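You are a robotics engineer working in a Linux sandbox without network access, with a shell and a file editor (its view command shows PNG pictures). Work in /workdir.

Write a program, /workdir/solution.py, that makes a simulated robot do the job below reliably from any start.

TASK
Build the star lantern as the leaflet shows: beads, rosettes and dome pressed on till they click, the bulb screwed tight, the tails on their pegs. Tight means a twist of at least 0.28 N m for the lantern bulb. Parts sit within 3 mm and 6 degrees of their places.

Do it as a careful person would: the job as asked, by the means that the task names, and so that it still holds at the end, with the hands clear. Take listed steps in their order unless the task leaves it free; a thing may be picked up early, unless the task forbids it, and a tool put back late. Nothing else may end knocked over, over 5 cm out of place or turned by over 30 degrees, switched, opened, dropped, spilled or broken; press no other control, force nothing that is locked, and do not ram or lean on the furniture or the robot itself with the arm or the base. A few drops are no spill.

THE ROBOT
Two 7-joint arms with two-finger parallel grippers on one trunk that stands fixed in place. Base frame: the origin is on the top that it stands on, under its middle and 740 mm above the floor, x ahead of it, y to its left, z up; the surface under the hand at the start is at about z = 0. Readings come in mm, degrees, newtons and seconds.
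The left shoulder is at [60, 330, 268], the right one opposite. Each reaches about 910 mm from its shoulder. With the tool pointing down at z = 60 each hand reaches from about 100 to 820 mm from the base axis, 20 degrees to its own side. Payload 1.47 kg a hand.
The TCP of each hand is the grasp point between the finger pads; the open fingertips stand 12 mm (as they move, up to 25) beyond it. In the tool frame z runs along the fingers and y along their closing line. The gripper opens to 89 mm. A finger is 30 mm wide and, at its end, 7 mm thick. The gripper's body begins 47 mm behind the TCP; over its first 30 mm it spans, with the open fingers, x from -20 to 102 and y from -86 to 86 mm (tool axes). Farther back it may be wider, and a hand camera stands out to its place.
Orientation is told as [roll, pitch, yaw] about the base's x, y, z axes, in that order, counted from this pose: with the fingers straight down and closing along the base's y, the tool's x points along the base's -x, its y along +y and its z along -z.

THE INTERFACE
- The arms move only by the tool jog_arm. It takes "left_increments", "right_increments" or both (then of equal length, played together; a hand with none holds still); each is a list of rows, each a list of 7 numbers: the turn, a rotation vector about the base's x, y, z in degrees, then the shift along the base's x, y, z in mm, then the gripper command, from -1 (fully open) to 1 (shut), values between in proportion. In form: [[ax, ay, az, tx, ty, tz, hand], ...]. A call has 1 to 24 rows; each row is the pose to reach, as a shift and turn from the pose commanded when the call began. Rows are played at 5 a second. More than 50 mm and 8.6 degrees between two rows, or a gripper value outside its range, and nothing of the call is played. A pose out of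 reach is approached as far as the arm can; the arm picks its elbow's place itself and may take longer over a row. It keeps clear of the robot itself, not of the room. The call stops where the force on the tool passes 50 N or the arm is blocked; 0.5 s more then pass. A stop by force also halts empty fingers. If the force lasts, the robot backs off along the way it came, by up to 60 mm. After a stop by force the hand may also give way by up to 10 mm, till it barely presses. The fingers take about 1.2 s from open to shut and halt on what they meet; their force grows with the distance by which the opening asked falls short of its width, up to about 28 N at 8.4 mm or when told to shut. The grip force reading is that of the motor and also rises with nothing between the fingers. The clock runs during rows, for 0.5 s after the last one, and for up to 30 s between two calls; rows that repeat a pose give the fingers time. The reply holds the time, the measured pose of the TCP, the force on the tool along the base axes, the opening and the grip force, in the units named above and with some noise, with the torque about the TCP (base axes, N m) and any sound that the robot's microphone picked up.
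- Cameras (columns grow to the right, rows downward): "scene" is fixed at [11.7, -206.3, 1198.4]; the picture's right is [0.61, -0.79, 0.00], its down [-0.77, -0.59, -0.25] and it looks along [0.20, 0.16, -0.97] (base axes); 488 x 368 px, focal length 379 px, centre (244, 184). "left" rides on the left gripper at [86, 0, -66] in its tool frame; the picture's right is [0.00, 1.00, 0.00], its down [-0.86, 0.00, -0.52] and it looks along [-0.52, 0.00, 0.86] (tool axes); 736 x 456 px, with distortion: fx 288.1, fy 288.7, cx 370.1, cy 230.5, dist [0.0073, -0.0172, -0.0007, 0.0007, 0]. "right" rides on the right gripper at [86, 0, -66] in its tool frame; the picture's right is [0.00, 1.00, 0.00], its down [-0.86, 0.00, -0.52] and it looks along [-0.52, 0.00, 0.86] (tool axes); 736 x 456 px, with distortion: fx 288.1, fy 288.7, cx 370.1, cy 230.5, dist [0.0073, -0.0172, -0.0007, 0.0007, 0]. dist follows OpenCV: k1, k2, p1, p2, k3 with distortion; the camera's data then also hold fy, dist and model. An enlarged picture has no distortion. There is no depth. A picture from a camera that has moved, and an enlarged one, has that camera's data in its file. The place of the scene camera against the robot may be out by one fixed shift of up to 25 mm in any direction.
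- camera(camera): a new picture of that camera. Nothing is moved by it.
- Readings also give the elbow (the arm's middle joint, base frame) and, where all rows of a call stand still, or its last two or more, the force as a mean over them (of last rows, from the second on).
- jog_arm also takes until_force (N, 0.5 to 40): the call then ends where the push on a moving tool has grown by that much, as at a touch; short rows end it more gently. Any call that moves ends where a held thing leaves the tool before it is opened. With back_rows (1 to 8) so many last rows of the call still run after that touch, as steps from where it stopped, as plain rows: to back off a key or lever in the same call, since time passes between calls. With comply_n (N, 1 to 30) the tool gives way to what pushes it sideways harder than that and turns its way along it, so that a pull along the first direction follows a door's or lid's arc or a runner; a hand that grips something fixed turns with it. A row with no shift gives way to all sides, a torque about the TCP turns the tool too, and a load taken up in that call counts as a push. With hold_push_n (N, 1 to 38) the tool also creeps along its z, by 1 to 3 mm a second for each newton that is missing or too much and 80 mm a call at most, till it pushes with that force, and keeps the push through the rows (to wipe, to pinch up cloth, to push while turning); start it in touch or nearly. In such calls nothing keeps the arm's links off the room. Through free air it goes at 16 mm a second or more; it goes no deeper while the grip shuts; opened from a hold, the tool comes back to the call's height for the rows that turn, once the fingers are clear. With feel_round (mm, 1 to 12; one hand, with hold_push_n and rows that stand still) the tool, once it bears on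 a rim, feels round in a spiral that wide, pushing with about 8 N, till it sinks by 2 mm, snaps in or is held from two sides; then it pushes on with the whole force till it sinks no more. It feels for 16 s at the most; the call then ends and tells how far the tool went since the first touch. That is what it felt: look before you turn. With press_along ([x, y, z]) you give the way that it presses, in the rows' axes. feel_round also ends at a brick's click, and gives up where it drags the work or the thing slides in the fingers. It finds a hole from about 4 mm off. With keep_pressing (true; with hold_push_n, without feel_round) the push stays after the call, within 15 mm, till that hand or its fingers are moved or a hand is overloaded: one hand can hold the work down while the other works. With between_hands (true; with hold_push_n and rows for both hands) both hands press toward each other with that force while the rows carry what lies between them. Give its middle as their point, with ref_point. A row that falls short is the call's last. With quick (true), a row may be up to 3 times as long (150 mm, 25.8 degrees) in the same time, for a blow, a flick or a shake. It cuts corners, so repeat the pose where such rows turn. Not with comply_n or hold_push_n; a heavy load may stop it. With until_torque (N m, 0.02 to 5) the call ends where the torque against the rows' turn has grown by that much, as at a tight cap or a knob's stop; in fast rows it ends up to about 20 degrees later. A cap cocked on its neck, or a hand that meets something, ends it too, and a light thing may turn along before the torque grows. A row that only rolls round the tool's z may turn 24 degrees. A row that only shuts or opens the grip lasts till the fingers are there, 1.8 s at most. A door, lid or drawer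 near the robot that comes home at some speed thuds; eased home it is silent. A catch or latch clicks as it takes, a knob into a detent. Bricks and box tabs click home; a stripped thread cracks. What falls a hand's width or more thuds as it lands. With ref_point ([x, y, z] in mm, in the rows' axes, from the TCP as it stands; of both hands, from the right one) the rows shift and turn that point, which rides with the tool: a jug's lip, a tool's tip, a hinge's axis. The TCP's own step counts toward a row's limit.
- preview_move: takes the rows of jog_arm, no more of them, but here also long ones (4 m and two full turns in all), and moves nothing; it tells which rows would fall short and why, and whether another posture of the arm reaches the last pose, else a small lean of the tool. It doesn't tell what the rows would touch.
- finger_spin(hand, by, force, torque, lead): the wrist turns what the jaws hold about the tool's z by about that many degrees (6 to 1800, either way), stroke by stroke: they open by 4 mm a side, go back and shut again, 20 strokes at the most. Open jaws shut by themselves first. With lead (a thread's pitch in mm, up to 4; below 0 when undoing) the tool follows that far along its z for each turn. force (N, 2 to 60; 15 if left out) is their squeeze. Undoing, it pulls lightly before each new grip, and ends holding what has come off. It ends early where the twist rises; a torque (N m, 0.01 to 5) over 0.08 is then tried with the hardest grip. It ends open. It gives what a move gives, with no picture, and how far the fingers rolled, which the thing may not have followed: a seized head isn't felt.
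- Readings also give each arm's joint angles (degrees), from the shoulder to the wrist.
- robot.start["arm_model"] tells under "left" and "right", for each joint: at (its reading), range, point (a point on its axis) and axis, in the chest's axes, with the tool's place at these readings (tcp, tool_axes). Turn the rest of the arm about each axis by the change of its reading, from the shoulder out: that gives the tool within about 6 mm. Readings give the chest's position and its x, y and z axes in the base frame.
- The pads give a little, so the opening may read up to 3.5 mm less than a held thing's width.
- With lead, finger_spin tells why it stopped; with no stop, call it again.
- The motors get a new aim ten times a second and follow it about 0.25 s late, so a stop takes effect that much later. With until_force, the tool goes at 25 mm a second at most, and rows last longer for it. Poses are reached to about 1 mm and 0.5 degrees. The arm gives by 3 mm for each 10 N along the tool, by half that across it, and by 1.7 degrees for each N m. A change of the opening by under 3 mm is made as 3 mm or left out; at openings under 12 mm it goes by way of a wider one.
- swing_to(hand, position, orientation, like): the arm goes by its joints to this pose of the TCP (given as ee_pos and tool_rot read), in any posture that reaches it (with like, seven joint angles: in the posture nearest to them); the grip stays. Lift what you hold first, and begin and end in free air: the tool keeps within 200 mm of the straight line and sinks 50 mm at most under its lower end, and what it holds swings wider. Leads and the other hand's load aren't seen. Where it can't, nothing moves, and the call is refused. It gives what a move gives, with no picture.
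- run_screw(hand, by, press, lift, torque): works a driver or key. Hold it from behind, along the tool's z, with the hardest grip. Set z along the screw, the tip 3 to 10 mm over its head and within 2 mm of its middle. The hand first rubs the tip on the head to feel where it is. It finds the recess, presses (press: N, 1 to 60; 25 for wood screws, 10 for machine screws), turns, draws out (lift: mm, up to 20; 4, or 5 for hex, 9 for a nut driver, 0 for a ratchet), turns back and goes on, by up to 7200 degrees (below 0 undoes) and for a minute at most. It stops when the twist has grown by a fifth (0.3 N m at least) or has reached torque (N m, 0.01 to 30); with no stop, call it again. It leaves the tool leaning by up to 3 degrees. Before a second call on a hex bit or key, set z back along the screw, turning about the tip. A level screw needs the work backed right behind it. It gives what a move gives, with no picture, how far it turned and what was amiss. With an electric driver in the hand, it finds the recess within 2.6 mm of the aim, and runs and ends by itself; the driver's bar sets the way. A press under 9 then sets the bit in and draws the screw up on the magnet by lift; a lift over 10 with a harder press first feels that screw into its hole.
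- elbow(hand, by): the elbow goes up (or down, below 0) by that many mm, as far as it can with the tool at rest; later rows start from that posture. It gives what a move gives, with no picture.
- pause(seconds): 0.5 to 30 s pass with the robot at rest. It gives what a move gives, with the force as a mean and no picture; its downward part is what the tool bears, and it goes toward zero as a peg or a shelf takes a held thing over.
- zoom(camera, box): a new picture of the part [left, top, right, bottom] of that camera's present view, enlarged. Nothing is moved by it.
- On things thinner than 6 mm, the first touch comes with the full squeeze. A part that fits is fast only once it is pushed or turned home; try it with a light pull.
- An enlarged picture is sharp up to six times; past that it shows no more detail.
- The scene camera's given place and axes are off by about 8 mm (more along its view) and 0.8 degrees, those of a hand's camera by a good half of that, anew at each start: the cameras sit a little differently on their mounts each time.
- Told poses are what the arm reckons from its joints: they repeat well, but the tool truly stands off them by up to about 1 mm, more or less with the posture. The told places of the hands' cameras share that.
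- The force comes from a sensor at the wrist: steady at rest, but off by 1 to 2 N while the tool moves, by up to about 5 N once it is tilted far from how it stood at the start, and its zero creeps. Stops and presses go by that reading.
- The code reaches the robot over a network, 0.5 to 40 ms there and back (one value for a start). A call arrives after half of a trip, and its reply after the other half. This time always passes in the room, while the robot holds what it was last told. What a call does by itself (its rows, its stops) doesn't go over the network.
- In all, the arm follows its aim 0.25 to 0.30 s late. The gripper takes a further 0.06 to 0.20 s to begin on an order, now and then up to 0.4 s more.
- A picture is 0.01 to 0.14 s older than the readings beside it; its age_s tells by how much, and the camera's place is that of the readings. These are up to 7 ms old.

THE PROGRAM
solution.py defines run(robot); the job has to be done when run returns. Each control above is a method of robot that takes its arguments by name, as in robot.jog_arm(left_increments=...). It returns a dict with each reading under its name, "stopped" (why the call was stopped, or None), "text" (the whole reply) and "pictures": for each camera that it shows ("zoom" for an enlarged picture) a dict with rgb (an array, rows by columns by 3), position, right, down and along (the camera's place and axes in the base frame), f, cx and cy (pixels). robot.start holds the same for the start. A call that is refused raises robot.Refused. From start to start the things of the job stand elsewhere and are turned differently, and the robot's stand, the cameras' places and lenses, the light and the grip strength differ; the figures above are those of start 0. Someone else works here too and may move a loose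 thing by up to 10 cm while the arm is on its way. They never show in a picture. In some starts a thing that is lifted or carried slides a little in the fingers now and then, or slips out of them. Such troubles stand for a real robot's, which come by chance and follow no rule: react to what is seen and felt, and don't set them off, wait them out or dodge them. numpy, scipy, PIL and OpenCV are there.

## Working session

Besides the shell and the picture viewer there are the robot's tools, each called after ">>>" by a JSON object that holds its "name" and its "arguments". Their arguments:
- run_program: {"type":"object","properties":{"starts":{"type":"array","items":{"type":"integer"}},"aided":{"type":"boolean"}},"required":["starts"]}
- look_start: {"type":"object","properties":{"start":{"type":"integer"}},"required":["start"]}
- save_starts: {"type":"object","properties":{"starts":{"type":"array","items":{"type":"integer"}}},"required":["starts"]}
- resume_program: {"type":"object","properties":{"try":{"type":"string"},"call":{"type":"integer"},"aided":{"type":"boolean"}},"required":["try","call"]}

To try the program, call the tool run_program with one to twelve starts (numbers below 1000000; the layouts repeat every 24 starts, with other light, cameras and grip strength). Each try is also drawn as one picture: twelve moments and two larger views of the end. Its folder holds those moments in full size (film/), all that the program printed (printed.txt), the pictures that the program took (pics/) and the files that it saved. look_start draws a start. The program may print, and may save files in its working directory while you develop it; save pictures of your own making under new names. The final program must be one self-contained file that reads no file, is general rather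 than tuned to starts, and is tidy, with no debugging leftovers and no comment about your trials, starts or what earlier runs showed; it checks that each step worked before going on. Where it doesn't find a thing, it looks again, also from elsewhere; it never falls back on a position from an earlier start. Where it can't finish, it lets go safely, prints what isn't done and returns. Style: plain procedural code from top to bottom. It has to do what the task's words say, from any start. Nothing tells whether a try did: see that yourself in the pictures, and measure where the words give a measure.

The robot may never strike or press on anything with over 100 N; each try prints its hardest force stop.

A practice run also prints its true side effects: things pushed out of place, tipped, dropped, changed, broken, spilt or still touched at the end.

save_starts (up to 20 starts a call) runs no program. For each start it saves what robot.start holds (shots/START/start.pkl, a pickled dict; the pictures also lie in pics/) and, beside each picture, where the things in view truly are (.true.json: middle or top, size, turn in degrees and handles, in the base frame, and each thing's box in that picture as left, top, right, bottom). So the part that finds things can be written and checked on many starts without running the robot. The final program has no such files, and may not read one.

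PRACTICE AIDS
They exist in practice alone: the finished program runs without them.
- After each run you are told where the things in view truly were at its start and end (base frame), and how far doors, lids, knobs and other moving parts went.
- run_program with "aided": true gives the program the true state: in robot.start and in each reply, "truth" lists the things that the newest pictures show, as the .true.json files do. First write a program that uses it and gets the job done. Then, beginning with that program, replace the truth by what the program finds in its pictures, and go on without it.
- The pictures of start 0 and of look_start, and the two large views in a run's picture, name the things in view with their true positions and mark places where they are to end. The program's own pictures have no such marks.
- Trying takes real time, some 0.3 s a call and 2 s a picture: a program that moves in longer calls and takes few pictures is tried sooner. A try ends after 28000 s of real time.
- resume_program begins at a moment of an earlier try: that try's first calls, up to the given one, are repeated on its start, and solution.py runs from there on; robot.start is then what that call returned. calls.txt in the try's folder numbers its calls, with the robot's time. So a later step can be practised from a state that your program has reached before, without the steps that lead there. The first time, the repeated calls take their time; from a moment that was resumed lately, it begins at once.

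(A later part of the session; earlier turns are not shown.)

```bash
cd /workdir && cat src/70_survey.py src/72_stray.py src/75_plan.py
```

```text
# ---------------------------------------------------------------- the survey

# The bearings of each sweep, counted outward, and the hand's distances, twists and pitches at each bearing.
SWEEPS = [((90, 45, 0, -45), [(340, 180, 0), (570, 180, 32)]),
          ((110, 68, 22, -22, -60), [(400, 105, 0), (400, 255, 0)])]


def look_around(job, sweep):
    """Pictures of the whole table from both hands; each sweep sees it from other places."""
    bearings, views = SWEEPS[sweep % len(SWEEPS)]
    pics = []
    for (hand, side), bearing in itertools.product(SIDES.items(), bearings):
        for out, twist, pitch in views:
            H = polar(hand, side * bearing, out, 330, twist) @ pose(pitch=pitch)
            if park(job, other(hand)) and go(job, hand, H):
                pics.append(photo(job, hand))
        views = views[::-1]
    return pics


def frame_white(job, pic, T):
    """The colour of the white frame in this picture, against what it is under even light."""
    uv = pixels(pic, apply(inv(camera_pose(job, pic)) @ T, FRAME_POINTS - 4.5 * FRAME_NORMALS))
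    colour = np.median(sample(pic["rgb"], uv[sample(in_sight(job, pic), uv) > 0.9]), 0)
    return colour / colour.mean() / [1.04, 1.02, 0.94]


def frame_sightings(job, pics):
    """The pictures that show the frame well, each with the frame's pose in it; together they tell where its tabs are."""
    fits = [(pic, *find_frame(job, pic)) for pic in pics]
    fits = [(pic, T) for pic, T, match in fits if match > 0.8]
    fits = [(pic, T @ pose(yaw=72 * round(heading((inv(T) @ fits[0][1])[:, 0]) / 72))) for pic, T in fits]
    turn = max(range(0, 360, 72), key=lambda turn: sum(
        fit_frame(job, pic, T @ pose(yaw=turn), [2, 2, 2, 0.3, 0.3, 1], 1)[1] for pic, T in fits))
    return [(pic, T @ pose(yaw=turn)) for pic, T in fits]


def calibrate(job, pics):
    """Finds from pictures of the frame where it lies and how each camera truly sits on its hand.

    Returns by how many mm the pictures still disagree.
    """
    fits = frame_sightings(job, pics)
    if {pic["hand"] for pic, _ in fits} != set(SIDES):
        return np.inf
    for hand in SIDES:
        job["white"][hand] = np.median([frame_white(job, pic, T) for pic, T in fits if pic["hand"] == hand], 0)
    sights = [(pic, inv(camera_pose(job, pic)) @ T) for pic, T in fits]

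    def gaps(v):
        fix = {"left": from_vector(v[4:10]), "right": from_vector(v[10:])}
        return np.array([to_vector(inv(pose(*v[:4])) @ pic["told"] @ fix[pic["hand"]] @ M) * [1, 1, 1, 3, 3, 3]
                         * (250 / norm(M[:3, 3])) ** 1.5 for pic, M in sights])

    start = np.r_[fits[0][1][:2, 3], 0, heading(fits[0][1][:, 0]), np.zeros(12)]
    stiffness = np.r_[0, 0, 0.3, 0, [0.08, 0.08, 0.08, 0.6, 0.6, 0.6] * 2]
    v = least_squares(lambda v: np.r_[gaps(v).ravel(), stiffness * v], start, loss="soft_l1", f_scale=0.5).x
    job["frame"] = job["home"] = pose(*v[:4])
    job["fix"] = {"left": from_vector(v[4:10]), "right": from_vector(v[10:])}
    log("calib", v, norm(gaps(v)[:, :3], axis=1))
    return norm(gaps(v)[:, :3], axis=1).max()


def survey(job):
    """Finds the frame, the cameras' true places, the parts and all else on the table. Returns whether it could."""
    for hand in SIDES:
        move(job, hand, [at_height(hand_pose(job, hand), 360)], 89)
    for hand in sorted(SIDES, key=lambda hand: -SIDES[hand] * hand_pose(job, hand)[1, 3]):
        swing(job, hand, polar(hand, 70 * SIDES[hand], 330, 330))
    pics = []
    for sweep in range(len(SWEEPS)):
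        pics += look_around(job, sweep)
        job["frame"], match = max((find_frame(job, pic) for pic in pics), key=lambda fit: fit[1], default=(None, 0))
        if match < 0.6:
            continue
        job["clutter"] = map_clutter(job, pics)
        for hand in reversed(SIDES):
            pics += pictures_of(job, job["frame"][:3, 3], 260 + 40 * sweep, 15, [hand])
        if calibrate(job, pics) < 4:
            pics = [prepared(pic, pic["hand"], pic["width"], job["white"][pic["hand"]]) for pic in pics]
            note_things(job, pics)
            if sum(thing["score"] > 0.6 for thing in job["loose"]) < sum(COUNTS.values()):
                pics, job["loose"] = pics + look_around(job, sweep + 1), []
                note_things(job, pics)
            job["clutter"] = map_clutter(job, pics)
            dump(job, "survey", pics=[slim(p) for p in pics])
            log("survey", [(t["kind"][:2], round(float(t["score"]), 1)) for t in job["loose"]])
            return True
    return False


# ---------------------------------------------------------------- things that have moved or fallen

def searches(job, place):
    """Sets of pictures that look for something: first round this place, then all over the table."""
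    for distance in (280, 350):
        yield list(pictures_of(job, place * [1, 1, 0], distance, 20))
    for sweep in range(len(SWEEPS)):
        yield look_around(job, sweep)


def search_frame(job):
    """Finds the frame again after it has been moved."""
    for pics in searches(job, job["frame"][:3, 3]):
        fits = frame_sightings(job, pics)
        if fits:
            _, nearest = min(fits, key=lambda fit: apart(fit[0]["told"], fit[1]))
            log("refound", to_vector(inv(job["frame"]) @ nearest))
            if apart(nearest, job["frame"]) > 12:
                job["home"] = nearest
            job["frame"], job["frame lost"] = at_height(level(nearest), 0), False
            return


def stray_places(job, pics, kind):
    """Places where the pictures agree on a small patch of this kind's colour and nothing is known to be."""
    cells, levels = GRID[::2, ::2], [z for z in (5, 10, 16, 23, 31, 42, 55) if z > height_of(kind) / 4]
    heights = height_maps(dict(job, clutter=job["clutter"] * (job["clutter"] > 45)))[1][::2, ::2]
    ceiling = cv2.dilate(heights, disc(4)) + height_of(kind) + 8
    votes, places = np.zeros((*heights.shape, len(levels)), np.float32), []
    for pic in pics:
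        vote = (colour_mask(pic, kind) - 0.45) * in_sight(job, pic, things_like(job, kind))
        for k, z in enumerate(levels):
            points = apply(inv(camera_pose(job, pic)), np.dstack([cells, 0 * heights + z]))
            votes[..., k] += sample(vote, pixels(pic, points)) * ((z > heights + 1) & (z < ceiling))
    patch = cv2.blur(votes.clip(0), (3, 3)).max(2)
    patch -= cv2.blur(patch, (31, 31)) + norm(cells - job["last seen"][:2], axis=2) / 5000
    while patch.max() > 0.3 and len(places) < 3:
        at = np.unravel_index(patch.argmax(), patch.shape)
        places.append(np.r_[cells[at], np.average(levels, weights=votes[at].clip(0) + 0.001)])
        patch[norm(cells - cells[at], axis=2) < radius_of(kind) + 25] = 0
    return places


def things_like(job, kind):
    return [thing for thing in job["loose"] + seated_things(job, job["frame"]) if thing["kind"] == kind]


def crossing(job, pics, masks):
    """The point nearest to the rays through the middles of these patches of pixels."""
    weights, total = np.diag([0, 0, 0.001]), np.array([0, 0, 0.01])
    for pic, mask in zip(pics, masks):
        eye = camera_pose(job, pic)[:3, 3]
        ray = point_at(job, pic, middle_of(mask), 0) - eye
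        across = np.eye(3) - np.outer(ray, ray) / (ray @ ray)
        weights, total = weights + across, total + across @ eye
    return np.linalg.solve(weights, total)


def patch_at(job, pic, kind, place):
    """The picture at half its size, with the patch of this kind's colour at the place and the pixels that count."""
    seen = in_sight(job, pic, things_like(job, kind)) > 0
    count, labels = cv2.connectedComponents(np.uint8(~bridged(~colour_mask(pic, kind), 4) & seen))
    near = shadow(pic, [lathe((9, -9), (9, 9))], inv(camera_pose(job, pic)) @ pose(*place))
    blob = labels == 1 + np.bincount(labels[near], minlength=count + 1)[1:].argmax()
    patch = binary_fill_holes(blob & blob[near].any())[::2, ::2]
    return dict(pic, shape=patch.shape, patch=patch, seen=seen[::2, ::2], f=pic["f"] / 2, fy=pic["f"] / 2,
                cx=pic["cx"] / 2 + 0.25, cy=pic["cy"] / 2 + 0.25)


def fit_any_way(job, pics, kind, place):
    """The pose of a part at this place, whichever way up it lies, and how well it covers its colour in the pictures."""
    views = [view for view in (patch_at(job, pic, kind, place) for pic in pics) if view["patch"].sum() > 50]
    middle = (corners_of(kind).max(0) + corners_of(kind).min(0)) / 2

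    def covers(T):
        return [shadow(view, BODIES[kind], inv(camera_pose(job, view)) @ T) & view["seen"] for view in views]

    def overlap(T):
        return np.mean([np.count_nonzero(cover & view["patch"]) / np.count_nonzero(cover | view["patch"])
                        for cover, view in zip(covers(T), views)])

    def centred(T):
        shown = covers(T)
        return pose(*aim - crossing(job, views, shown)) @ T if all(map(np.any, shown)) else T

    def score(T):
        lowest = apply(T, corners_of(kind))[:, 2].min()
        return overlap(T) - 0.01 * max(-lowest, lowest - ground, 0.5)

    def refined(T):
        for step in (2, 2, 2, 1, 1, 1, 0.5, 0.5):
            for change in np.diag([1, 1, 1, 4, 4, 4]) * step:
                about = pose(*apply(T, middle))
                T = max((about @ from_vector(s * change) @ inv(about) @ T for s in (0, 1, -1)), key=score)
        return T

    if len(views) < min(2, max(len(pics), 1)):
        return pose(*place), 0.0
    aim = crossing(job, views, [view["patch"] for view in views])
    ground = height_maps(dict(job, clutter=0 * job["clutter"]))[0][footprint(aim + lathe((radius_of(kind) + 5, 0)))].max(initial=0)
    slants = [(pitch, 0) for pitch in range(0, 181, 30)] if kind in ROUND else [(0, 0), (25, 0), (-25, 0), (0, 40),
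                                                                                (0, -40), (0, 180)]
    tried = [max((centred(pose(*aim, yaw, *slant) @ pose(*-middle)) for yaw in range(0, 360, 15)), key=overlap)
             for slant in slants]
    T = max(map(refined, tried), key=score)
    flat = at_height(level(T @ pose(*middle)) @ pose(*-middle), 0)
    log("anyway", kind, T[:3, 3], tilt(T), overlap(T), overlap(flat), len(views))
    upright = overlap(flat) > score(T) - 0.03 or (tilt(T) < (8 if ground else 40) and apply(T, middle)[2] < middle[2] + 4)
    return (flat if upright else T), overlap(T)


def search_part(job, kind):
    """Looks for a part of this kind that has gone missing, and finds out how it lies."""
    reach = norm(np.ptp(corners_of(kind), axis=0)) / 2
    for pics in searches(job, job["last seen"]):
        for place in stray_places(job, pics, kind):
            near = [close_up(job, pic, place + lathe((reach, 0))) for pic in pictures_of(job, place, 210)]
            dump(job, "stray%d" % job["robot"].n, pics=[slim(p) for p in near], kind=kind, place=place)
            T, overlap = fit_any_way(job, near, kind, place)
            if overlap > 0.62:
                job["loose"].append({"kind": kind, "pose": T, "score": 3.0})
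                return
        dump(job, "search%d" % job["robot"].n, pics=[slim(p) for p in pics[:3]], kind=kind)


# ---------------------------------------------------------------- choosing grips

LEANS = np.array([0, 7, -7, 14, -14, 21, -21, 28, -28, 35, -35, 44])      # about the fingers' closing line
ROLLS = (0, 12, -12)        # about a long part's axis; such a grip is only good for moving the part to a better spot


def grip_pose(kind, turn, lean):
    """The hand's pose in the frame of the part that it holds."""
    along, height, width = GRIPS[kind]
    slant = np.sin(np.radians(lean))
    return (pose(along, 0, height + 13 * abs(slant), turn) @ pose(np.clip(-9 * slant, -6, 6), pitch=lean)
            @ pose(z=finger_length(width)))


def turns_of(kind):
    return range(0, 360, 15 if kind in ROUND else 180)


def seat_turns(kind):
    """The turns of the hand on a seat; with a bead the fingers have to pass on either side of the point's rib."""
    return (0, 180) if kind == "bead" else turns_of(kind)


def stance_cost(job, maps, hand, H, points, headroom):
    """What it costs to have the hand at H and to come down there from that much higher; infinite if it can't."""
    margin = min(reach_margin(hand, H), reach_margin(hand, raised(H, headroom)))
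    if margin <= 0:
        return np.inf
    failures = sum(barred_hand == hand and apart(H, B) < 15 and norm(to_vector(inv(H) @ B)[3:] * [3, 3, 1]) < 25
                   for barred_hand, B in job["barred"])
    points, (bend, twist) = apply(H, points), arm_joints(hand, H)[5:]
    return (crowding(maps, points) + 6 * max(0, -foot_gap(points)) + 20 / (margin + 5) + (tilt(H) / 10) ** 2
            + max(0, 8 - bend) + abs(twist) / 200 + 30 * failures)


def rolled(kind, roll):
    """What a roll of the hand about a part's long axis does to a grip."""
    _, height, width = GRIPS[kind]
    return pose(z=height + abs(np.radians(roll)) * (width / 2 + 6), roll=roll) @ pose(z=-height)


def grip_costs(job, maps, kind, T, turns, most_lean=90):
    """What it costs to hold a part that is at T, by hand, lean and turn."""
    points, costs = hand_points(jaw_width(kind, T)), np.full((2, len(LEANS), len(turns)), np.inf)
    for i, j in itertools.product(np.flatnonzero(abs(LEANS) <= most_lean), range(len(turns))):
        H = T @ grip_pose(kind, turns[j], LEANS[i])
        costs[:, i, j] = [stance_cost(job, maps, hand, H, points, 70) for hand in SIDES]
    return costs


def best_grip(kind, taking, leaving):
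    """The cheapest way to take a part so that it can be left elsewhere: its cost, the hand and the grip."""
    total = taking + (leaving.min(2, keepdims=True) if kind in ROUND else leaving)
    hand, lean, turn = np.unravel_index(total.argmin(), total.shape)
    return total.min(), list(SIDES)[hand], grip_pose(kind, turns_of(kind)[turn], LEANS[lean])


def free_spots(maps, kind, near):
    """Places on the table with room for a part and the fingers round it, the nearest first."""
    room = cv2.distanceTransform(np.uint8(maps[0] == 0), cv2.DIST_L2, 5) * CELL
    spots = GRID[::4, ::4][room[::4, ::4] > min(radius_of(kind) + 30, 75)]
    chosen = []
    for spot in spots[norm(spots - near[:2, 3], axis=1).argsort()]:
        if all(norm(spot - earlier) > 70 for earlier in chosen):
            chosen.append(spot)
    return chosen


def seating_costs(job, maps, kind, S):
    """What it costs to press a part on at S, by hand, lean and turn."""
    return (LEANS[:, None] / 6) ** 2 + grip_costs(job, maps, kind, S, seat_turns(kind), 0 if kind == "bulb" else 15)


def plan(job, kind):
    """The next move of a part of this kind: straight to a seat or, where no hand does that well, to a better spot."""
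    maps, takings, options = height_maps(job), [], []
    seats = {seat: job["frame"] @ SEATS[kind][seat] for seat in open_seats(job, kind)}
    seatings = {seat: seating_costs(job, maps, kind, S) for seat, S in seats.items()}
    for thing in loose_things(job, kind):
        others = height_maps(job, thing)
        for roll in [0] if kind in ROUND else ROLLS:
            taking = grip_costs(job, others, kind, thing["pose"] @ rolled(kind, roll), turns_of(kind)) + 4 * abs(roll)
            takings.append((taking, thing, roll))
            for seat in [] if roll else seats:
                blocked = kind == "tail" and clearance(others[1], apply(seats[seat], TAIL_UNDERSIDE[70:])) < 0
                options.append((*best_grip(kind, taking + 150 * blocked, seatings[seat]), thing, roll, seat, None))
    detour = 8
    floor = min(taking[0].min() for taking in takings) + min(map(np.min, seatings.values())) + detour
    for spot in free_spots(maps, kind, job["frame"])[:16]:
        if min(option[0] for option in options) <= floor + 6:
            break
        for yaw in [0] if kind in ROUND else range(0, 360, 20):
            T = pose(*spot, 0, yaw) @ pose(-corners_of(kind)[:, 0].mean())
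            there = grip_costs(job, maps, kind, T, turns_of(kind))
            onward = detour + min(best_grip(kind, there, seating)[0] for seating in seatings.values())
            options += [(*best_grip(kind, taking + onward, there), thing, roll, None, T)
                        for taking, thing, roll in takings]
    best = min(options, key=lambda option: option[0])
    return dict(zip(("cost", "hand", "grip", "thing", "roll", "seat", "spot"), best))


def best_spot(job, hand, kind, grip, rest):
    """Where on the table this hand can best put down a part that it holds by this grip, tilted like the pose `rest`."""
    maps, points, corners = height_maps(job), hand_points(GRIPS[kind][2] + 12), apply(rest, corners_of(kind))
    rest = pose(*-corners[:, :2].mean(0), -corners[:, 2].min()) @ rest
    spots = [pose(*spot, 0, yaw) @ rest for spot in free_spots(maps, kind, job["frame"])[:30] for yaw in range(0, 360, 15)]
    return min(spots, key=lambda T: stance_cost(job, maps, hand, T @ grip, points, 70) + apart(T, job["frame"]) / 100)


def fallen_grips(kind, T):
    """Poses of the hand on a fallen part, each with how the part would be tilted when put down, and what that costs."""
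    for turn, lean in itertools.product(range(0, 360, 5 if kind in ROUND else 180), range(-174, 181, 6)):
        H, left_over = T @ grip_pose(kind, turn, lean), lean - np.clip(lean, -30, 60)
        if tilt(H) < 62 and abs(H[2, 1]) < 0.6:
            askew = 0.4 * abs(left_over) + 50 * (abs(left_over) > (0 if kind == "bulb" else 30))
            yield H, pose(pitch=-left_over) @ pose(yaw=-turn), askew + 30 * abs(H[2, 1])
    for turn, lean in itertools.product(turns_of(kind), (0, 35, -35)) if kind in ("bead", "dome") else ():
        middle = height_of(kind) / 2        # nearly a ball, it can be fetched by any side
        yield raised(pose(*apply(T, [0, 0, middle]), turn), -middle) @ grip_pose(kind, 0, lean), T, 90


def plan_righting(job, thing):
    """The move that takes a part from wherever it has fallen and puts it down as nearly upright as the hand can."""
    kind, T, maps = thing["kind"], thing["pose"], height_maps(job, thing)
    points, lifts = hand_points(jaw_width(kind, T)), [lift for lift in (0, 3, 6, 9) if lift < height_of(kind) / 2 - 2]
    options = [(stance_cost(job, maps, hand, raised(H, lift), points, 70) + cost + lift ** 2 / 2, hand, raised(H, lift), rest)
               for H, rest, cost in fallen_grips(kind, T) for hand in SIDES for lift in lifts]
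    cost, hand, H, rest = min(options, key=lambda option: option[0], default=(np.inf, "left", T, T))
    return {"cost": cost, "hand": hand, "grip": inv(T) @ H, "thing": thing, "roll": 0, "seat": None,
            "spot": best_spot(job, hand, kind, inv(T) @ H, rest)}


def best_stance(job, hand, goal, turns=range(0, 360, 5)):
    """The best pose of the hand that has the held part at the goal; with a round part it may take any of these turns."""
    load, maps, points = job["load"][0], height_maps(job), hand_points(opening(job, hand) + 12)
    H, about = goal @ inv(load["held"]), pose(*goal[:3, 3])
    present = heading(H[:, 1]) - heading(goal[:, 1])
    stances = [about @ pose(yaw=turn - present) @ inv(about) @ H for turn in turns] if load["kind"] in ROUND else [H]
    return min(stances, key=lambda H: stance_cost(job, maps, hand, H, points, 60))
```

```bash
cd /workdir && cat src/80_work.py src/85_bulb.py src/87_slide.py src/90_run.py
```

```text
# ---------------------------------------------------------------- handling parts

def holding(job, hand, kind):
    return abs(opening(job, hand) - GRIPS[kind][2]) < 4.5


def pick(job, hand, thing, grip, roll):
    """Goes over a loose part, looks where exactly it lies and takes it. Returns whether the hand holds it."""
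    kind, jaws = thing["kind"], jaw_width(thing["kind"], thing["pose"])
    held, grip = inv(grip) @ pose(z=-rolled(kind, roll)[2, 3]), rolled(kind, roll) @ grip
    points = np.vstack([hand_points(jaws), hand_points(GRIPS[kind][2])])
    if not (park(job, other(hand)) and go(job, hand, raised(doorstep(thing["pose"] @ grip, points), 70), jaws)):
        return False
    pic = photo(job, hand)
    T, match = fit_resting(job, pic, kind, thing["pose"], 16)
    colour = colour_share(job, pic, kind, T)
    log("check", kind, to_vector(inv(thing["pose"]) @ T), match, colour)
    room = crowding(height_maps(job, thing), apply(thing["pose"] @ grip, points))
    forget(job, thing)
    if match + colour < 1.15 or min(match, colour) < 0.25:
        return False
    thing, H = dict(thing, pose=T, held=held), T @ grip
    note_things(job, [pic], [thing])
    job["loose"].append(thing)
    if crowding(height_maps(job, thing), apply(H, points)) > room + 90:
        return False
    door, clear = doorstep(H, points), apply(T, corners_of(kind))[:, 2].max() + 10 - apply(H, points)[:, 2].min()
    move(job, hand, [raised(door, min(clear, 65))])
    if apart(door, H):
        move(job, hand, [door], until_force=6)
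    if move(job, hand, [H], until_force=6) and not is_at(job, hand, H):
        move(job, hand, [H], until_force=6)
    if is_at(job, hand, H):
        set_fingers(job, hand, 0)
    if is_at(job, hand, H) and holding(job, hand, kind):
        job["load"] = [thing]
    else:
        set_fingers(job, hand, jaws)
        job["barred"].append((hand, H))
    job["loose"].pop()
    if apart(door, H):
        move(job, hand, [raised(door, 2), raised(door, 50)], step=8)
    elif not job["load"]:
        rise(job, hand, 70)
    return bool(job["load"])


def carry(job, hand, H):
    """Carries the held part to this pose of the hand. Returns whether it got there, still held."""
    for _ in range(3):
        if travel(job, hand, H) and holding(job, hand, job["load"][0]["kind"]):
            return True
        set_fingers(job, hand, 0)
        if not holding(job, hand, job["load"][0]["kind"]):
            return False
        if travel(job, hand, aloft(hand, hand_pose(job, hand))):
            swing(job, hand, aloft(hand, H))
    job["barred"].append((hand, H))
    return False


def measure_load(job, hand, pic):
    """Finds how the part sits in the fingers, where it may have slid."""
    load, H = job["load"][0], hand_pose(job, hand)
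    kind, guess = load["kind"], H @ load["held"]
    pic, leeway = close_up(job, pic, apply(guess, corners_of(kind))), [2, 1.5, 1.3, 0.5, 2, 0.01 if kind in ROUND else 1]
    load["pose"], best = guess, 0.4
    for reach in ([1.5, 1.5, 0, 0, 0, 0], [4, 0, 4, 0, 4, 0], [8, 0, 6, 0, 10, 0], [12, 0, 10, 0, 24, 0]):
        T, match = fit_part(job, pic, kind, guess, reach, np.maximum(leeway, np.array(reach) / 3), H)
        if match > best + (0.05 if kind in ROUND else 0.03):
            load["pose"], best = T, match
        if best > (0.8 if kind in ROUND else 0.9):
            break
    log("held", kind, H[:3, :3].T @ (load["pose"] - guess)[:3, 3], "tilt", tilt(load["pose"]), best)
    load["held"] = inv(H) @ (load["pose"] if tilt(load["pose"]) > 2 else level(load["pose"]))


def measure_frame(job, pic):
    """The frame's pose as this picture has it, or None if the frame isn't about where it was."""
    for turn in (0, 4, -4, 8, -8, 12, -12):
        frame, match = fit_frame(job, pic, job["frame"] @ pose(yaw=turn), [4, 4, 1, 0.2, 0.2, 2], 5 + abs(turn) / 4)
        log("frame", to_vector(inv(job["frame"]) @ frame), match)
        if match > 0.7:
            job["frame"], job["frame lost"] = at_height(level(frame), 0), False
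            return frame
    job["frame lost"] = True
    return None


def release(job, hand):
    """Opens the fingers and draws them up and away."""
    load = job["load"].pop()
    job["last seen"] = (hand_pose(job, hand) @ load["held"])[:3, 3]
    if opening(job, hand) > 6:
        set_fingers(job, hand, opening(job, hand) + 12)
    rise(job, hand, 60)


def set_down(job, hand, spot):
    """Puts the held part on the table at this pose, or else where the hand is, and lets go of it."""
    load = job["load"][0]
    kind, upright = load["kind"], tilt(spot) < 1
    if holding(job, hand, kind) and carry(job, hand, raised(best_stance(job, hand, spot), 15)):
        measure_load(job, hand, photo(job, hand))
        load["pose"] = at_height(level(load["pose"]) if upright else load["pose"], spot[2, 3])
        move(job, hand, [raised(load["pose"] @ inv(load["held"]), 10)], step=6)
    if holding(job, hand, kind):
        lowest = apply(hand_pose(job, hand) @ load["held"], corners_of(kind))[:, 2].min()
        move(job, hand, [raised(hand_pose(job, hand), -lowest - 4)], step=3, until_force=4)
    release(job, hand)


def line_up(job, hand, seat):
    """Brings the held part exactly over its seat. Returns the hand's pose for the seated part, or None."""
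    load = job["load"][0]
    kind, S = load["kind"], SEATS[load["kind"]][seat]
    above = ENTRIES[kind] - S[2, 3] + 10
    H = best_stance(job, hand, job["frame"] @ S, seat_turns(kind))
    if not carry(job, hand, raised(H, above)):
        return None
    for _ in range(4):
        pic, load["pose"] = photo(job, hand), hand_pose(job, hand) @ load["held"]
        frame = measure_frame(job, pic)
        if frame is None or not holding(job, hand, kind):
            return None
        measure_load(job, hand, pic)
        turned = load["pose"] if kind in ROUND else frame @ S
        H = pose(*(frame @ S)[:3, 3], heading(turned[:, 0])) @ inv(load["held"])
        change = to_vector(inv(raised(H, above)) @ hand_pose(job, hand))
        if norm(change) < 5:
            return H
        move(job, hand, [raised(H, above)])
    return None


def lower_onto(job, hand, H):
    """Lowers the held part over its peg, dabbing round for the peg if need be. Returns whether it went on."""
    kind = job["load"][0]["kind"]
    clear = ENTRIES[kind] - SEATS[kind][0][2, 3] + 3
    for aside in [np.zeros(3), *1.2 * circle([0, 180, 60, 240, 120, 300]), *2.3 * circle([0, 180])]:
        aim = pose(*level(H)[:3, :3] @ aside) @ H
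        for heights, force in (([clear] * 3 + [3, 2, 1, 0, -1, -2], 4), ([], 8)):
            move(job, hand, [raised(aim, z) for z in [*heights, -3]], step=2, until_force=force)
            log("touch", (hand_pose(job, hand) - H)[:3, 3])
            if hand_pose(job, hand)[2, 3] < H[2, 3] + RESTS[kind] or not holding(job, hand, kind):
                return holding(job, hand, kind)
        clear = max(clear, hand_pose(job, hand)[2, 3] - H[2, 3] + 3)
    return False


def press(job, hand, force):
    """Presses straight down, then harder if it hasn't clicked. Returns whether it clicked."""
    clicks, here = job["clicks"], hand_pose(job, hand)
    outward = circle(arm_state(hand, here)[0])      # the loaded arm gives way outward, so it is aimed inward
    for push in (force, force + 6):
        missing = push - job["read"][hand + "_wrist_force"][2]
        goal = pose(*-0.1 * missing * outward) @ raised(hand_pose(job, hand), -0.45 * missing - 2)
        move(job, hand, [goal], step=1.2, until_force=float(np.clip(missing, 1, 40)))
        log("pressed", (hand_pose(job, hand) - here)[:3, 3])
        if job["clicks"] > clicks:
            return True
    return False


def press_home(job, kind, seat):
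    """Presses on a part's top with the shut fingers. Returns whether it clicked."""
    clicks, maps = job["clicks"], height_maps(job)
    top = job["frame"] @ SEATS[kind][seat] @ pose(z=height_of(kind) + 12)
    stances = [(hand, top @ pose(yaw=turn, pitch=lean) @ pose(z=finger_length(0)))
               for hand in SIDES for turn in turns_of(kind) for lean in LEANS[:5]]
    hand, H = min(stances, key=lambda stance: stance_cost(job, maps, *stance, hand_points(0), 30) + tilt(stance[1]))
    if park(job, other(hand)) and go(job, hand, raised(H, 10), 0):
        set_fingers(job, hand, 0)
        move(job, hand, [raised(H, -14)], step=3, until_force=4)
        if hand_pose(job, hand)[2, 3] < H[2, 3] - 2:
            press(job, hand, 30)
        rise(job, hand, 60)
    return job["clicks"] > clicks


def sits_right(job, pic, kind, seat):
    """Whether the picture shows a part on this seat."""
    frame = measure_frame(job, pic)
    if frame is None:
        return False
    S = raised(frame @ SEATS[kind][seat], 6 if kind == "bulb" else 0.4)
    T, match = fit_resting(job, pic, kind, S, 4)
    miss = to_vector(inv(S) @ T)
    log("sits", kind, seat, miss, match, colour_share(job, pic, kind, T))
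    return match > 0.4 and colour_share(job, pic, kind, T) > 0.5 and norm(miss[:3]) < 2.8 and norm(miss[3:]) < 6


def fit_on(job, hand, seat):
    """Puts the held part on this seat, presses it if it is to click, and lets go. Returns whether it got there."""
    kind, clicks = job["load"][0]["kind"], job["clicks"]
    for last in (False, False, True):
        H = line_up(job, hand, seat) if holding(job, hand, kind) else None
        if H is None:
            return False
        on = lower_onto(job, hand, H)
        if job["clicks"] > clicks or (on and (kind not in CLICKING or press(job, hand, 24) or last)):
            break
        rise(job, hand, H[2, 3] + ENTRIES[kind] - SEATS[kind][seat][2, 3] + 10 - hand_pose(job, hand)[2, 3])
    else:
        job["barred"].append((hand, H))
        return False
    if kind == "bulb":      # after its first turn it stands in the socket by itself
        command(job, "finger_spin", hand=hand, by=400, force=15, torque=0.07, lead=3)
    release(job, hand)
    job["seated"].append((kind, seat))
    right = sits_right(job, photo(job, hand), kind, seat)
    if job["clicks"] > clicks if kind in CLICKING else right and kind != "bulb":
        job["done"].append((kind, seat))
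    return True


# ---------------------------------------------------------------- the bulb's thread

def hold_frame(job, hand):
    """Pins the frame's rim to the table with shut fingers, leaning away from the other hand at the hub."""
    maps, hub = height_maps(job), job["frame"][:3, 3]

    def cost(H):
        own, others = (abs(wrap(heading(H[:3, 3] - hub) - heading(SHOULDERS[h] - hub))) for h in (hand, other(hand)))
        return stance_cost(job, maps, hand, H, hand_points(0), 60) + own / 20 + max(0, 120 - others) / 5

    H = min((job["frame"] @ pose(yaw=angle) @ pose(132, 0, 16) @ pose(pitch=30) @ pose(0, 0, finger_length(0), turn)
             for angle in range(0, 360, 36) for turn in (90, -90)), key=cost)
    log("hold", cost(H))
    if not go(job, hand, raised(H, 25), 0) or not move(job, hand, [raised(H, -14)], step=4, until_force=4):
        return False
    move(job, hand, [hand_pose(job, hand)] * 6, hold_push_n=18, press_along=[0, 0, -1], keep_pressing=True)
    return job["read"][hand + "_wrist_force"][2] > 8


def bulb_gap(job, hand):
    """How far the bulb stands over its seat."""
    pic = photo(job, hand)
    frame = measure_frame(job, pic)
    S = (job["frame"] if frame is None else frame) @ SEATS["bulb"][0]
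    pic = close_up(job, pic, apply(S, corners_of("bulb")))
    T, match = fit_part(job, pic, "bulb", raised(S, 3), [0, 0, 6, 0, 0, 0], [0.3, 0.3, 9, 0.3, 0.3, 0.01])
    log("gap", T[2, 3] - S[2, 3], match)
    return T[2, 3] - S[2, 3]


def tighten_bulb(job):
    """Screws the bulb tight with one hand while the other holds the frame. Returns whether it is tight."""
    maps, points = height_maps(job), hand_points(40)
    stances = [(hand, raised(job["frame"] @ SEATS["bulb"][0] @ grip_pose("bulb", turn, 0), 4))
               for hand in SIDES for turn in turns_of("bulb")]
    hand, H = min(stances, key=lambda stance: stance_cost(job, maps, stance[0], raised(stance[1], 40), points, 20)
                  + arm_state(*stance)[1] / 200)
    tight = False
    if park(job, other(hand)) and go(job, hand, raised(H, 50), 42) and hold_frame(job, other(hand)):
        frame = measure_frame(job, photo(job, hand))
        for attempt in range(0 if frame is None else 2):
            H[:2, 3] = job["frame"][:2, 3]
            if move(job, hand, [raised(H, 35), H], until_force=8):
                break
            if attempt:     # it went tight too early, so it is cocked: back it out and start again
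                command(job, "finger_spin", hand=hand, by=-300, force=28, lead=-3)
            command(job, "finger_spin", hand=hand, by=1100, force=28, torque=0.36, lead=3)
            tight = "rose to the torque" in job["read"]["text"]
            set_fingers(job, hand, 42)
            move(job, hand, [raised(H, 50)])
            if not tight or bulb_gap(job, hand) < 2.5:
                break
        move(job, hand, [raised(H, 50)])
    rise(job, other(hand), 30)
    park(job, other(hand))
    return tight


# ---------------------------------------------------------------- making room round the lantern

def best_shift(job, kind):
    """The small shift of the lantern that makes this kind's seats easiest to get at, or None if none is needed."""
    maps, cleared = height_maps(job, "lantern"), height_maps(dict(job, loose=[]), "lantern")

    def troubles(shift):
        seats = [shift @ job["frame"] @ SEATS[kind][seat] for seat in open_seats(job, kind)]
        return [min(seating_costs(job, cleared, kind, S).min(), 500)
                + 3 * (kind == "tail") * crowding(cleared, apply(raised(S, -5), TAIL_UNDERSIDE)) for S in seats]

    def cost(shift):
        swept = np.vstack([apply(raised(pose(*share * shift[:2, 3]) @ job["frame"], -5), FRAME_POINTS)
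                           for share in (0.35, 0.7, 1)])
        return sum(troubles(shift)) + 2 * crowding(maps, swept) + norm(shift[:2, 3]) / 5

    if max(troubles(pose())) < 22:
        return None
    shifts = [pose(*by * circle(angle)) for by in (8, 16, 26, 36) for angle in range(0, 360, 24)]
    best = min((shift for shift in shifts if apart(shift @ job["frame"], job["home"]) < 39), key=cost, default=pose())
    log("shift", kind, best[:2, 3], sum(troubles(pose())), cost(best))
    return best if cost(best) < sum(troubles(pose())) - 8 else None


def make_room(job, kind):
    """Slides the lantern by its middle if this kind's seats need room. Returns whether it set about that."""
    shift = best_shift(job, kind) if job["slides"].count(kind) < 2 and COUNTS[kind] > 1 else None
    if shift is None:
        job["slides"] += [kind] * 2
        return False
    job["slides"].append(kind)
    handle, S = ("dome", SEATS["dome"][0]) if kind == "tail" else ("hub", pose())
    maps, width = height_maps(job, "lantern"), GRIPS[handle][2]
    cost, hand, grip = best_grip(handle, *(grip_costs(job, maps, handle, T @ job["frame"] @ S, turns_of(handle))
                                           for T in (pose(), shift)))
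    there = cost < 100 and park(job, other(hand)) and go(job, hand, raised(job["frame"] @ S @ grip, 55), width + 16)
    if there and measure_frame(job, photo(job, hand)) is not None:
        H = job["frame"] @ S @ grip
        if not move(job, hand, [raised(H, 45), H], until_force=8):
            set_fingers(job, hand, width - 5)
            move(job, hand, [shift @ H], step=4, until_force=12)
            job["frame"] = pose(*(hand_pose(job, hand) - H)[:2, 3]) @ job["frame"]
            set_fingers(job, hand, width + 16)
        rise(job, hand, 60)
        measure_frame(job, photo(job, hand))
    return True


# ---------------------------------------------------------------- the job

def secure(job, kind, seat):
    """Looks again at a part that has been put on and makes it fast; one that is gone or won't click is fitted anew."""
    job["last seen"] = (job["frame"] @ SEATS[kind][seat])[:3, 3]
    if not any(sits_right(job, pic, kind, seat) for pic in pictures_of(job, job["last seen"], 220, 15)):
        if not job["frame lost"]:
            job["seated"].remove((kind, seat))
    elif kind in CLICKING and not press_home(job, kind, seat):
        job["seated"].remove((kind, seat))
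        job["loose"].append({"kind": kind, "pose": raised(job["frame"] @ SEATS[kind][seat], 1.5), "score": 3.0})
    elif kind != "bulb" or tighten_bulb(job):
        job["done"].append((kind, seat))


def move_part(job, kind):
    """Moves a loose part of this kind to a seat, or else to a better spot. Returns False if no hand can get at it."""
    fallen = [thing for thing in loose_things(job, kind)
              if tilt(thing["pose"]) > 1 or thing["pose"][2, 3] > 1 or apart(thing["pose"], job["frame"]) < 140]
    step = plan_righting(job, fallen[0]) if fallen else plan(job, kind)
    if step["cost"] > 60: dump(job, "plan%d" % job["robot"].n)
    if step["cost"] > 500:
        log("NOPLAN", kind)
        forget(job, step["thing"])
        return False
    hand = step["hand"]
    log("PLAN", kind, step["cost"], hand, step["thing"]["pose"][:2, 3], "lean", tilt(step["grip"]), step["roll"], "seat", step["seat"], None if step["spot"] is None else step["spot"][:2, 3])
    if pick(job, hand, step["thing"], step["grip"], step["roll"]):
        load = job["load"][0]
        if step["seat"] is None:
            set_down(job, hand, step["spot"])
            if not fallen and apart(load["pose"], step["spot"]) < 20:
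                job["loose"].append(load)
        elif not fit_on(job, hand, step["seat"]):
            set_down(job, hand, best_spot(job, hand, kind, inv(load["held"]), pose()))
    return True


def fit_all(job, kind):
    """Fits all parts of one kind. Returns whether they are in their places and fast."""
    fruitless = 0
    for _ in range(12 + 6 * COUNTS[kind]):
        unsure = [seat for seat in range(COUNTS[kind]) if (kind, seat) in set(job["seated"]) - set(job["done"])]
        wanted, known = len(open_seats(job, kind)), len(loose_things(job, kind))
        if not (unsure or wanted) or fruitless > 2:
            break
        if job["frame lost"]:
            search_frame(job)
            fruitless += job["frame lost"]
        elif unsure:
            secure(job, kind, unsure[0])
        elif known < wanted and not (known and fruitless):
            search_part(job, kind)
            fruitless += len(loose_things(job, kind)) == known
        elif not make_room(job, kind):
            fruitless += not move_part(job, kind)
    return all((kind, seat) in job["done"] for seat in range(COUNTS[kind]))


def new_job(robot):
    return {"robot": robot, "read": robot.start, "clicks": 0, "slides": [], "frame": None, "frame lost": False, "loose": [],
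            "load": [], "seated": [], "done": [], "barred": [], "last seen": np.array([300.0, 0, 0]),
            "clutter": np.zeros(GRID.shape[:2], np.float32), "grip": dict.fromkeys(SIDES, -1.0),
            "fix": dict.fromkeys(SIDES, np.eye(4)), "white": dict.fromkeys(SIDES, 1.0)}


def run(robot):
    job = new_job(Spy(robot))
    job["robot"].job = job
    try:
        if survey(job):
            for kind in COUNTS:
                if not fit_all(job, kind):
                    break
                dump(job, "after_" + kind, call=job["robot"].n)
        else:
            print("The lantern's frame wasn't found.")
    except robot.Refused as refusal:
        print("The robot refused a move:", refusal)
    for hand in SIDES:
        if job["load"] and job["grip"][hand] == 1:
            set_down(job, hand, at_height(level(job["load"][0]["pose"]), 0))
    for hand in SIDES:
        park(job, hand)
    left = [f"{count} x {kind}" for kind in COUNTS
            if (count := sum((kind, seat) not in job["done"] for seat in range(COUNTS[kind])))]
    print("Not fitted: " + ", ".join(left) if left else "The lantern is built.")
```

```bash
cd /workdir && cat dev/dbg.py dev/drop.py dev/t39.py dev/t41.py dev/sub.py; cat dev/rep.py
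```

```text
import pickle as _pk, time as _tm
np.set_printoptions(precision=2,suppress=True,linewidth=200)
_L=[]
def log(*a):
    if not _L: _L.append(open('log.txt','w'))
    print(*[round(float(x),2) if isinstance(x,(float,np.floating)) else x for x in a],file=_L[0],flush=True)
def slim(pic): return {k:v for k,v in pic.items() if k not in('light','hue','sat','val','masks','fingers')}
def dump(job,name,**more): _pk.dump(dict({k:v for k,v in job.items() if k not in('robot','read')},**more),open(name+'.pkl','wb'))
class Spy:
    def __init__(s,robot): s.r=robot; s.start=robot.start; s.Refused=robot.Refused; s.n=0
    def __getattr__(s,name):
        def f(**kw):
            s.n+=1
            try: r=getattr(s.r,name)(**kw)
            except s.Refused as e:
                log('   #',s.n,name,'REFUSED',e); raise
            if name in('camera','zoom'):
                log('   #',s.n,name)
                if 'truth' in r and name=='camera': _pk.dump((s.n,[{k:v for k,v in t.items() if k not in('box','handles')} for t in r['truth']]),open('truths.pkl','ab'))
                return r
            h=kw.get('hand') or ('left' if 'left_increments' in kw else 'right')
            if h+'_ee_pos' not in r: log('   #',s.n,name,r['text'][:150]); return r
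            extra=[l.split('; the commanded pose')[0] for l in r['text'].split('\n') if l and 'joints allow' not in l and not l.startswith(('left_','right_','time_s','chest','head pan'))]
            log('   #',s.n,'t%.0f'%r['time_s'],name[:6],h[0],{k:v for k,v in kw.items() if 'incr' not in k and k not in('hand','like','position','orientation')} or '',r[h+'_ee_pos'],r[h+'_tool_rot'],'F',r[h+'_wrist_force'],'Tz',r[h+'_wrist_torque'][2],'w',r[h+'_width'],r[h+'_finger_force'],'J',np.int32(r[h+'_joint angles'])[[0,1,2,4]],' | '.join(extra).replace('the force on the tool changed by as much as was asked','FORCE').split("; the commanded pose")[0].replace(' (right hand)','').replace(' (left hand)','')[:400])
            return r
        return f
_run=run
def run(robot):
    import traceback
    try: _run(robot)
    except Exception: log('CRASH',traceback.format_exc()); print('CRASH')
# fault injection: let go of parts in mid-carry (practice of the recovery only)
import random as _rnd
DROP_P=dict(point=.1,bead=.2,collar=.3,rosette=.35,bulb=.9,dome=.9,tail=.6)
_Spy=Spy
class Spy(_Spy):
    def jog_arm(s,**kw):
        f=_Spy.__getattr__(s,'jog_arm'); job=s.__dict__.get('job'); key=next(k for k in kw if 'incr' in k); rows=kw[key]
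        if job and job['load'] and len(kw)==1 and len(rows)>8:
            ld=job['load'][0]; tag=(ld['kind'],len(job['seated'])); seen=s.__dict__.setdefault('seen',{})
            if tag not in seen: seen[tag]=_rnd.randint(2,38) if _rnd.random()<DROP_P[ld['kind']] else 10**6
            k=seen[tag]; seen[tag]-=len(rows)
            if len(rows)<24 and k<1000: k=min(k,len(rows)-4)
            if k<len(rows):
                seen[tag]=10**6; k=min(max(k,0),len(rows)-3); g=1-2*(GRIPS[ld['kind']][2]+14)/89
                log('DROP',ld['kind']); f(**{key:rows[:k]+[r[:6]+[g] for r in rows[k:k+3]]})
                r=f(**{key:[[0,0,0,0,0,25,g],[0,0,0,0,0,50,g],[0,0,0,0,0,50,g],[0,0,0,0,0,50,1],[0,0,0,0,0,50,1]]}); r['stopped']='the held thing left the tool'; return r
        return f(**kw)
# refit stray dumps: RUN/N ...
from lib import *
ims=[]
def log(*a): print(*a)
import lib; lib.log=log
for a in sys.argv[1:]:
    r,n=a.split('/'); job,pics=load_job('/workdir/runs/%s/stray%s.pkl'%(r,n)); T,o=fit_any_way(job,pics,job['kind'],job['place'])
    im=[cv2.resize(draw(job,p,job['kind'],T,col=(255,0,255)),(490,304)) for p in pics]; ims+=im+[0*im[0]]*(3-len(im))
mont(ims,3,'/workdir/pics/a.png',1)
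# show stray dumps with masks: RUN/N ...
from lib import *
ims=[]
for a in sys.argv[1:]:
    r,n=a.split('/'); job,pics=load_job('/workdir/runs/%s/stray%s.pkl'%(r,n)); row=[]
    for p in pics:
        v=patch_at(job,p,job['kind'],job['place']); im=cv2.resize(p['rgb'][:,:,::-1],v['patch'].shape[::-1],interpolation=cv2.INTER_AREA)
        cv2.drawContours(im,cv2.findContours(np.uint8(v['patch']),cv2.RETR_LIST,cv2.CHAIN_APPROX_NONE)[0],-1,(255,0,255),1)
        h,w=im.shape[:2]; row.append(cv2.resize(im[:,(w-h)//2:(w+h)//2],(240,240)))
    ims+=row+[0*row[0]]*(3-len(row))
mont(ims,6,'/workdir/pics/a.png',1)
def sub(f,a,b,n=1):
    f=f if '/' in f else __import__('glob').glob('/workdir/src/'+f+'*')[0]
    s=open(f).read(); assert a in s,(f,a); assert n!=1 or s.count(a)==1,(f,a,s.count(a)); open(f,'w').write(s.replace(a,b))
def func(f,name,text):
    """replace a top-level function"""
    import re
    f=__import__('glob').glob('/workdir/src/'+f+'*')[0]; s=open(f).read()
    a=s.index('def '+name+'('); b=s.index('\n\n\n',a)+3
    open(f,'w').write(s[:a]+(text.strip('\n')+'\n\n\n' if text else '')+s[b:])
#!/usr/bin/env python3
# compact report of runs
import sys,re,numpy as np
def nums(s): return [float(x) for x in re.findall(r'-?\d+\.?\d*(?:e-?\d+)?',s)]
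full='-v' in sys.argv
for r in [a for a in sys.argv[1:] if a!='-v']:
    L=open(r+'/log.txt').read().replace('\n ',' ').replace('   #','\n   #').split('\n'); out=[]; n=0
    for l in L:
        w=l.split()
        if not w: continue
        if w[0]=='#':
            n=int(w[1])
            if 'REFUSED' in l: out.append('REFUSED@%d'%n)
            if 'out of reach' in l: out.append('SHORT@%d'%n)
            if 'heard' in l: out.append('<'+re.search('heard: ([^|]*)',l).group(1).strip()+'>')
            if 'stopped' in l and 'FORCE' not in l and 'it sank' not in l and 'rose to the torque' not in l: out.append('STOP@%d(%s)'%(n,l.split('stopped')[1].split(':',1)[1][:60]))
            if 'fingers rolled' in l: out.append('spin%.0f'%nums(l.split('fingers rolled')[1])[0])
        elif w[0]=='PLAN': out.append('|@%d %s%s c%.0f%s'%(n,w[1][:2],w[3][0].upper(),float(w[2]),'*' if 'seat None' in l else ''))
        elif w[0]=='calib': out.append('calib%.1f'%max(nums(l)[16:]))
        elif w[0]=='survey': v=nums(l); out.append('found%d min%.1f'%(len(v),min(v)))
        elif w[0]=='check':
            v=nums(l)
            if full or v[6]<.65 or v[7]<.62 or np.hypot(*v[:2])>6: out.append('chk(%.0f m%.2f c%.2f)'%(np.hypot(*v[:2]),v[6],v[7]))
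        elif w[0]=='held':
            v=nums(l)
            if full or v[4]<.6 or v[3]>2.5 or np.linalg.norm(v[:3])>2.5: out.append('held@%d(%.1f %.1f %.1f t%.0f m%.2f)'%(n,*v[:5]))
        elif w[0]=='frame':
            v=nums(l)
            if v[6]<.78 or np.hypot(*v[:2])>3.5 or abs(v[5])>2: out.append('frm@%d(%.1f %.1f m%.2f)'%(n,np.hypot(*v[:2]),v[5],v[6]))
        elif w[0] in('touch','felt','pressed'):
            if full or w[0]=='felt' or (w[0]=='touch' and nums(l)[2]>3.5 and ' bu' not in [o for o in out if o[0]=='|'][-1]): out.append('%s%.1f'%(w[0][0].upper() if w[0]=='felt' else w[0][0],nums(l)[2]))
        elif w[0]=='sits':
            v=nums(l)[1:]
            if full or np.hypot(*v[:2])>1.9 or v[6]<.6 or v[7]<.62: out.append('sit(%.1f m%.2f c%.2f)'%(np.hypot(*v[:2]),v[6],v[7]))
        elif w[0]=='DROP': out.append('DROP')
        elif w[0]=='anyway': v=nums(l); out.append('any@%d(z%.0f t%.0f %.2f/%.2f%s)'%(n,v[2],v[3],v[4],v[5],'' if v[6]==3 else ' v%d'%v[6]))
        elif w[0]=='hold': pass
        else: out.append('['+l[:70]+']')
    s=' '.join(out)
    if not full:
        s=re.sub(r'\|@\d+ (po|co|ta)[LR] c\d\d? (?=\|)','.',s+' |'); s=re.sub(r'\|@\d+ (be|ro|do)[LR] c\d\d? <snap> (?=[|.])','+',s)
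    print(r[5:],s.replace('0.','.').replace(' the held thing left the tool','SLIP'))
```

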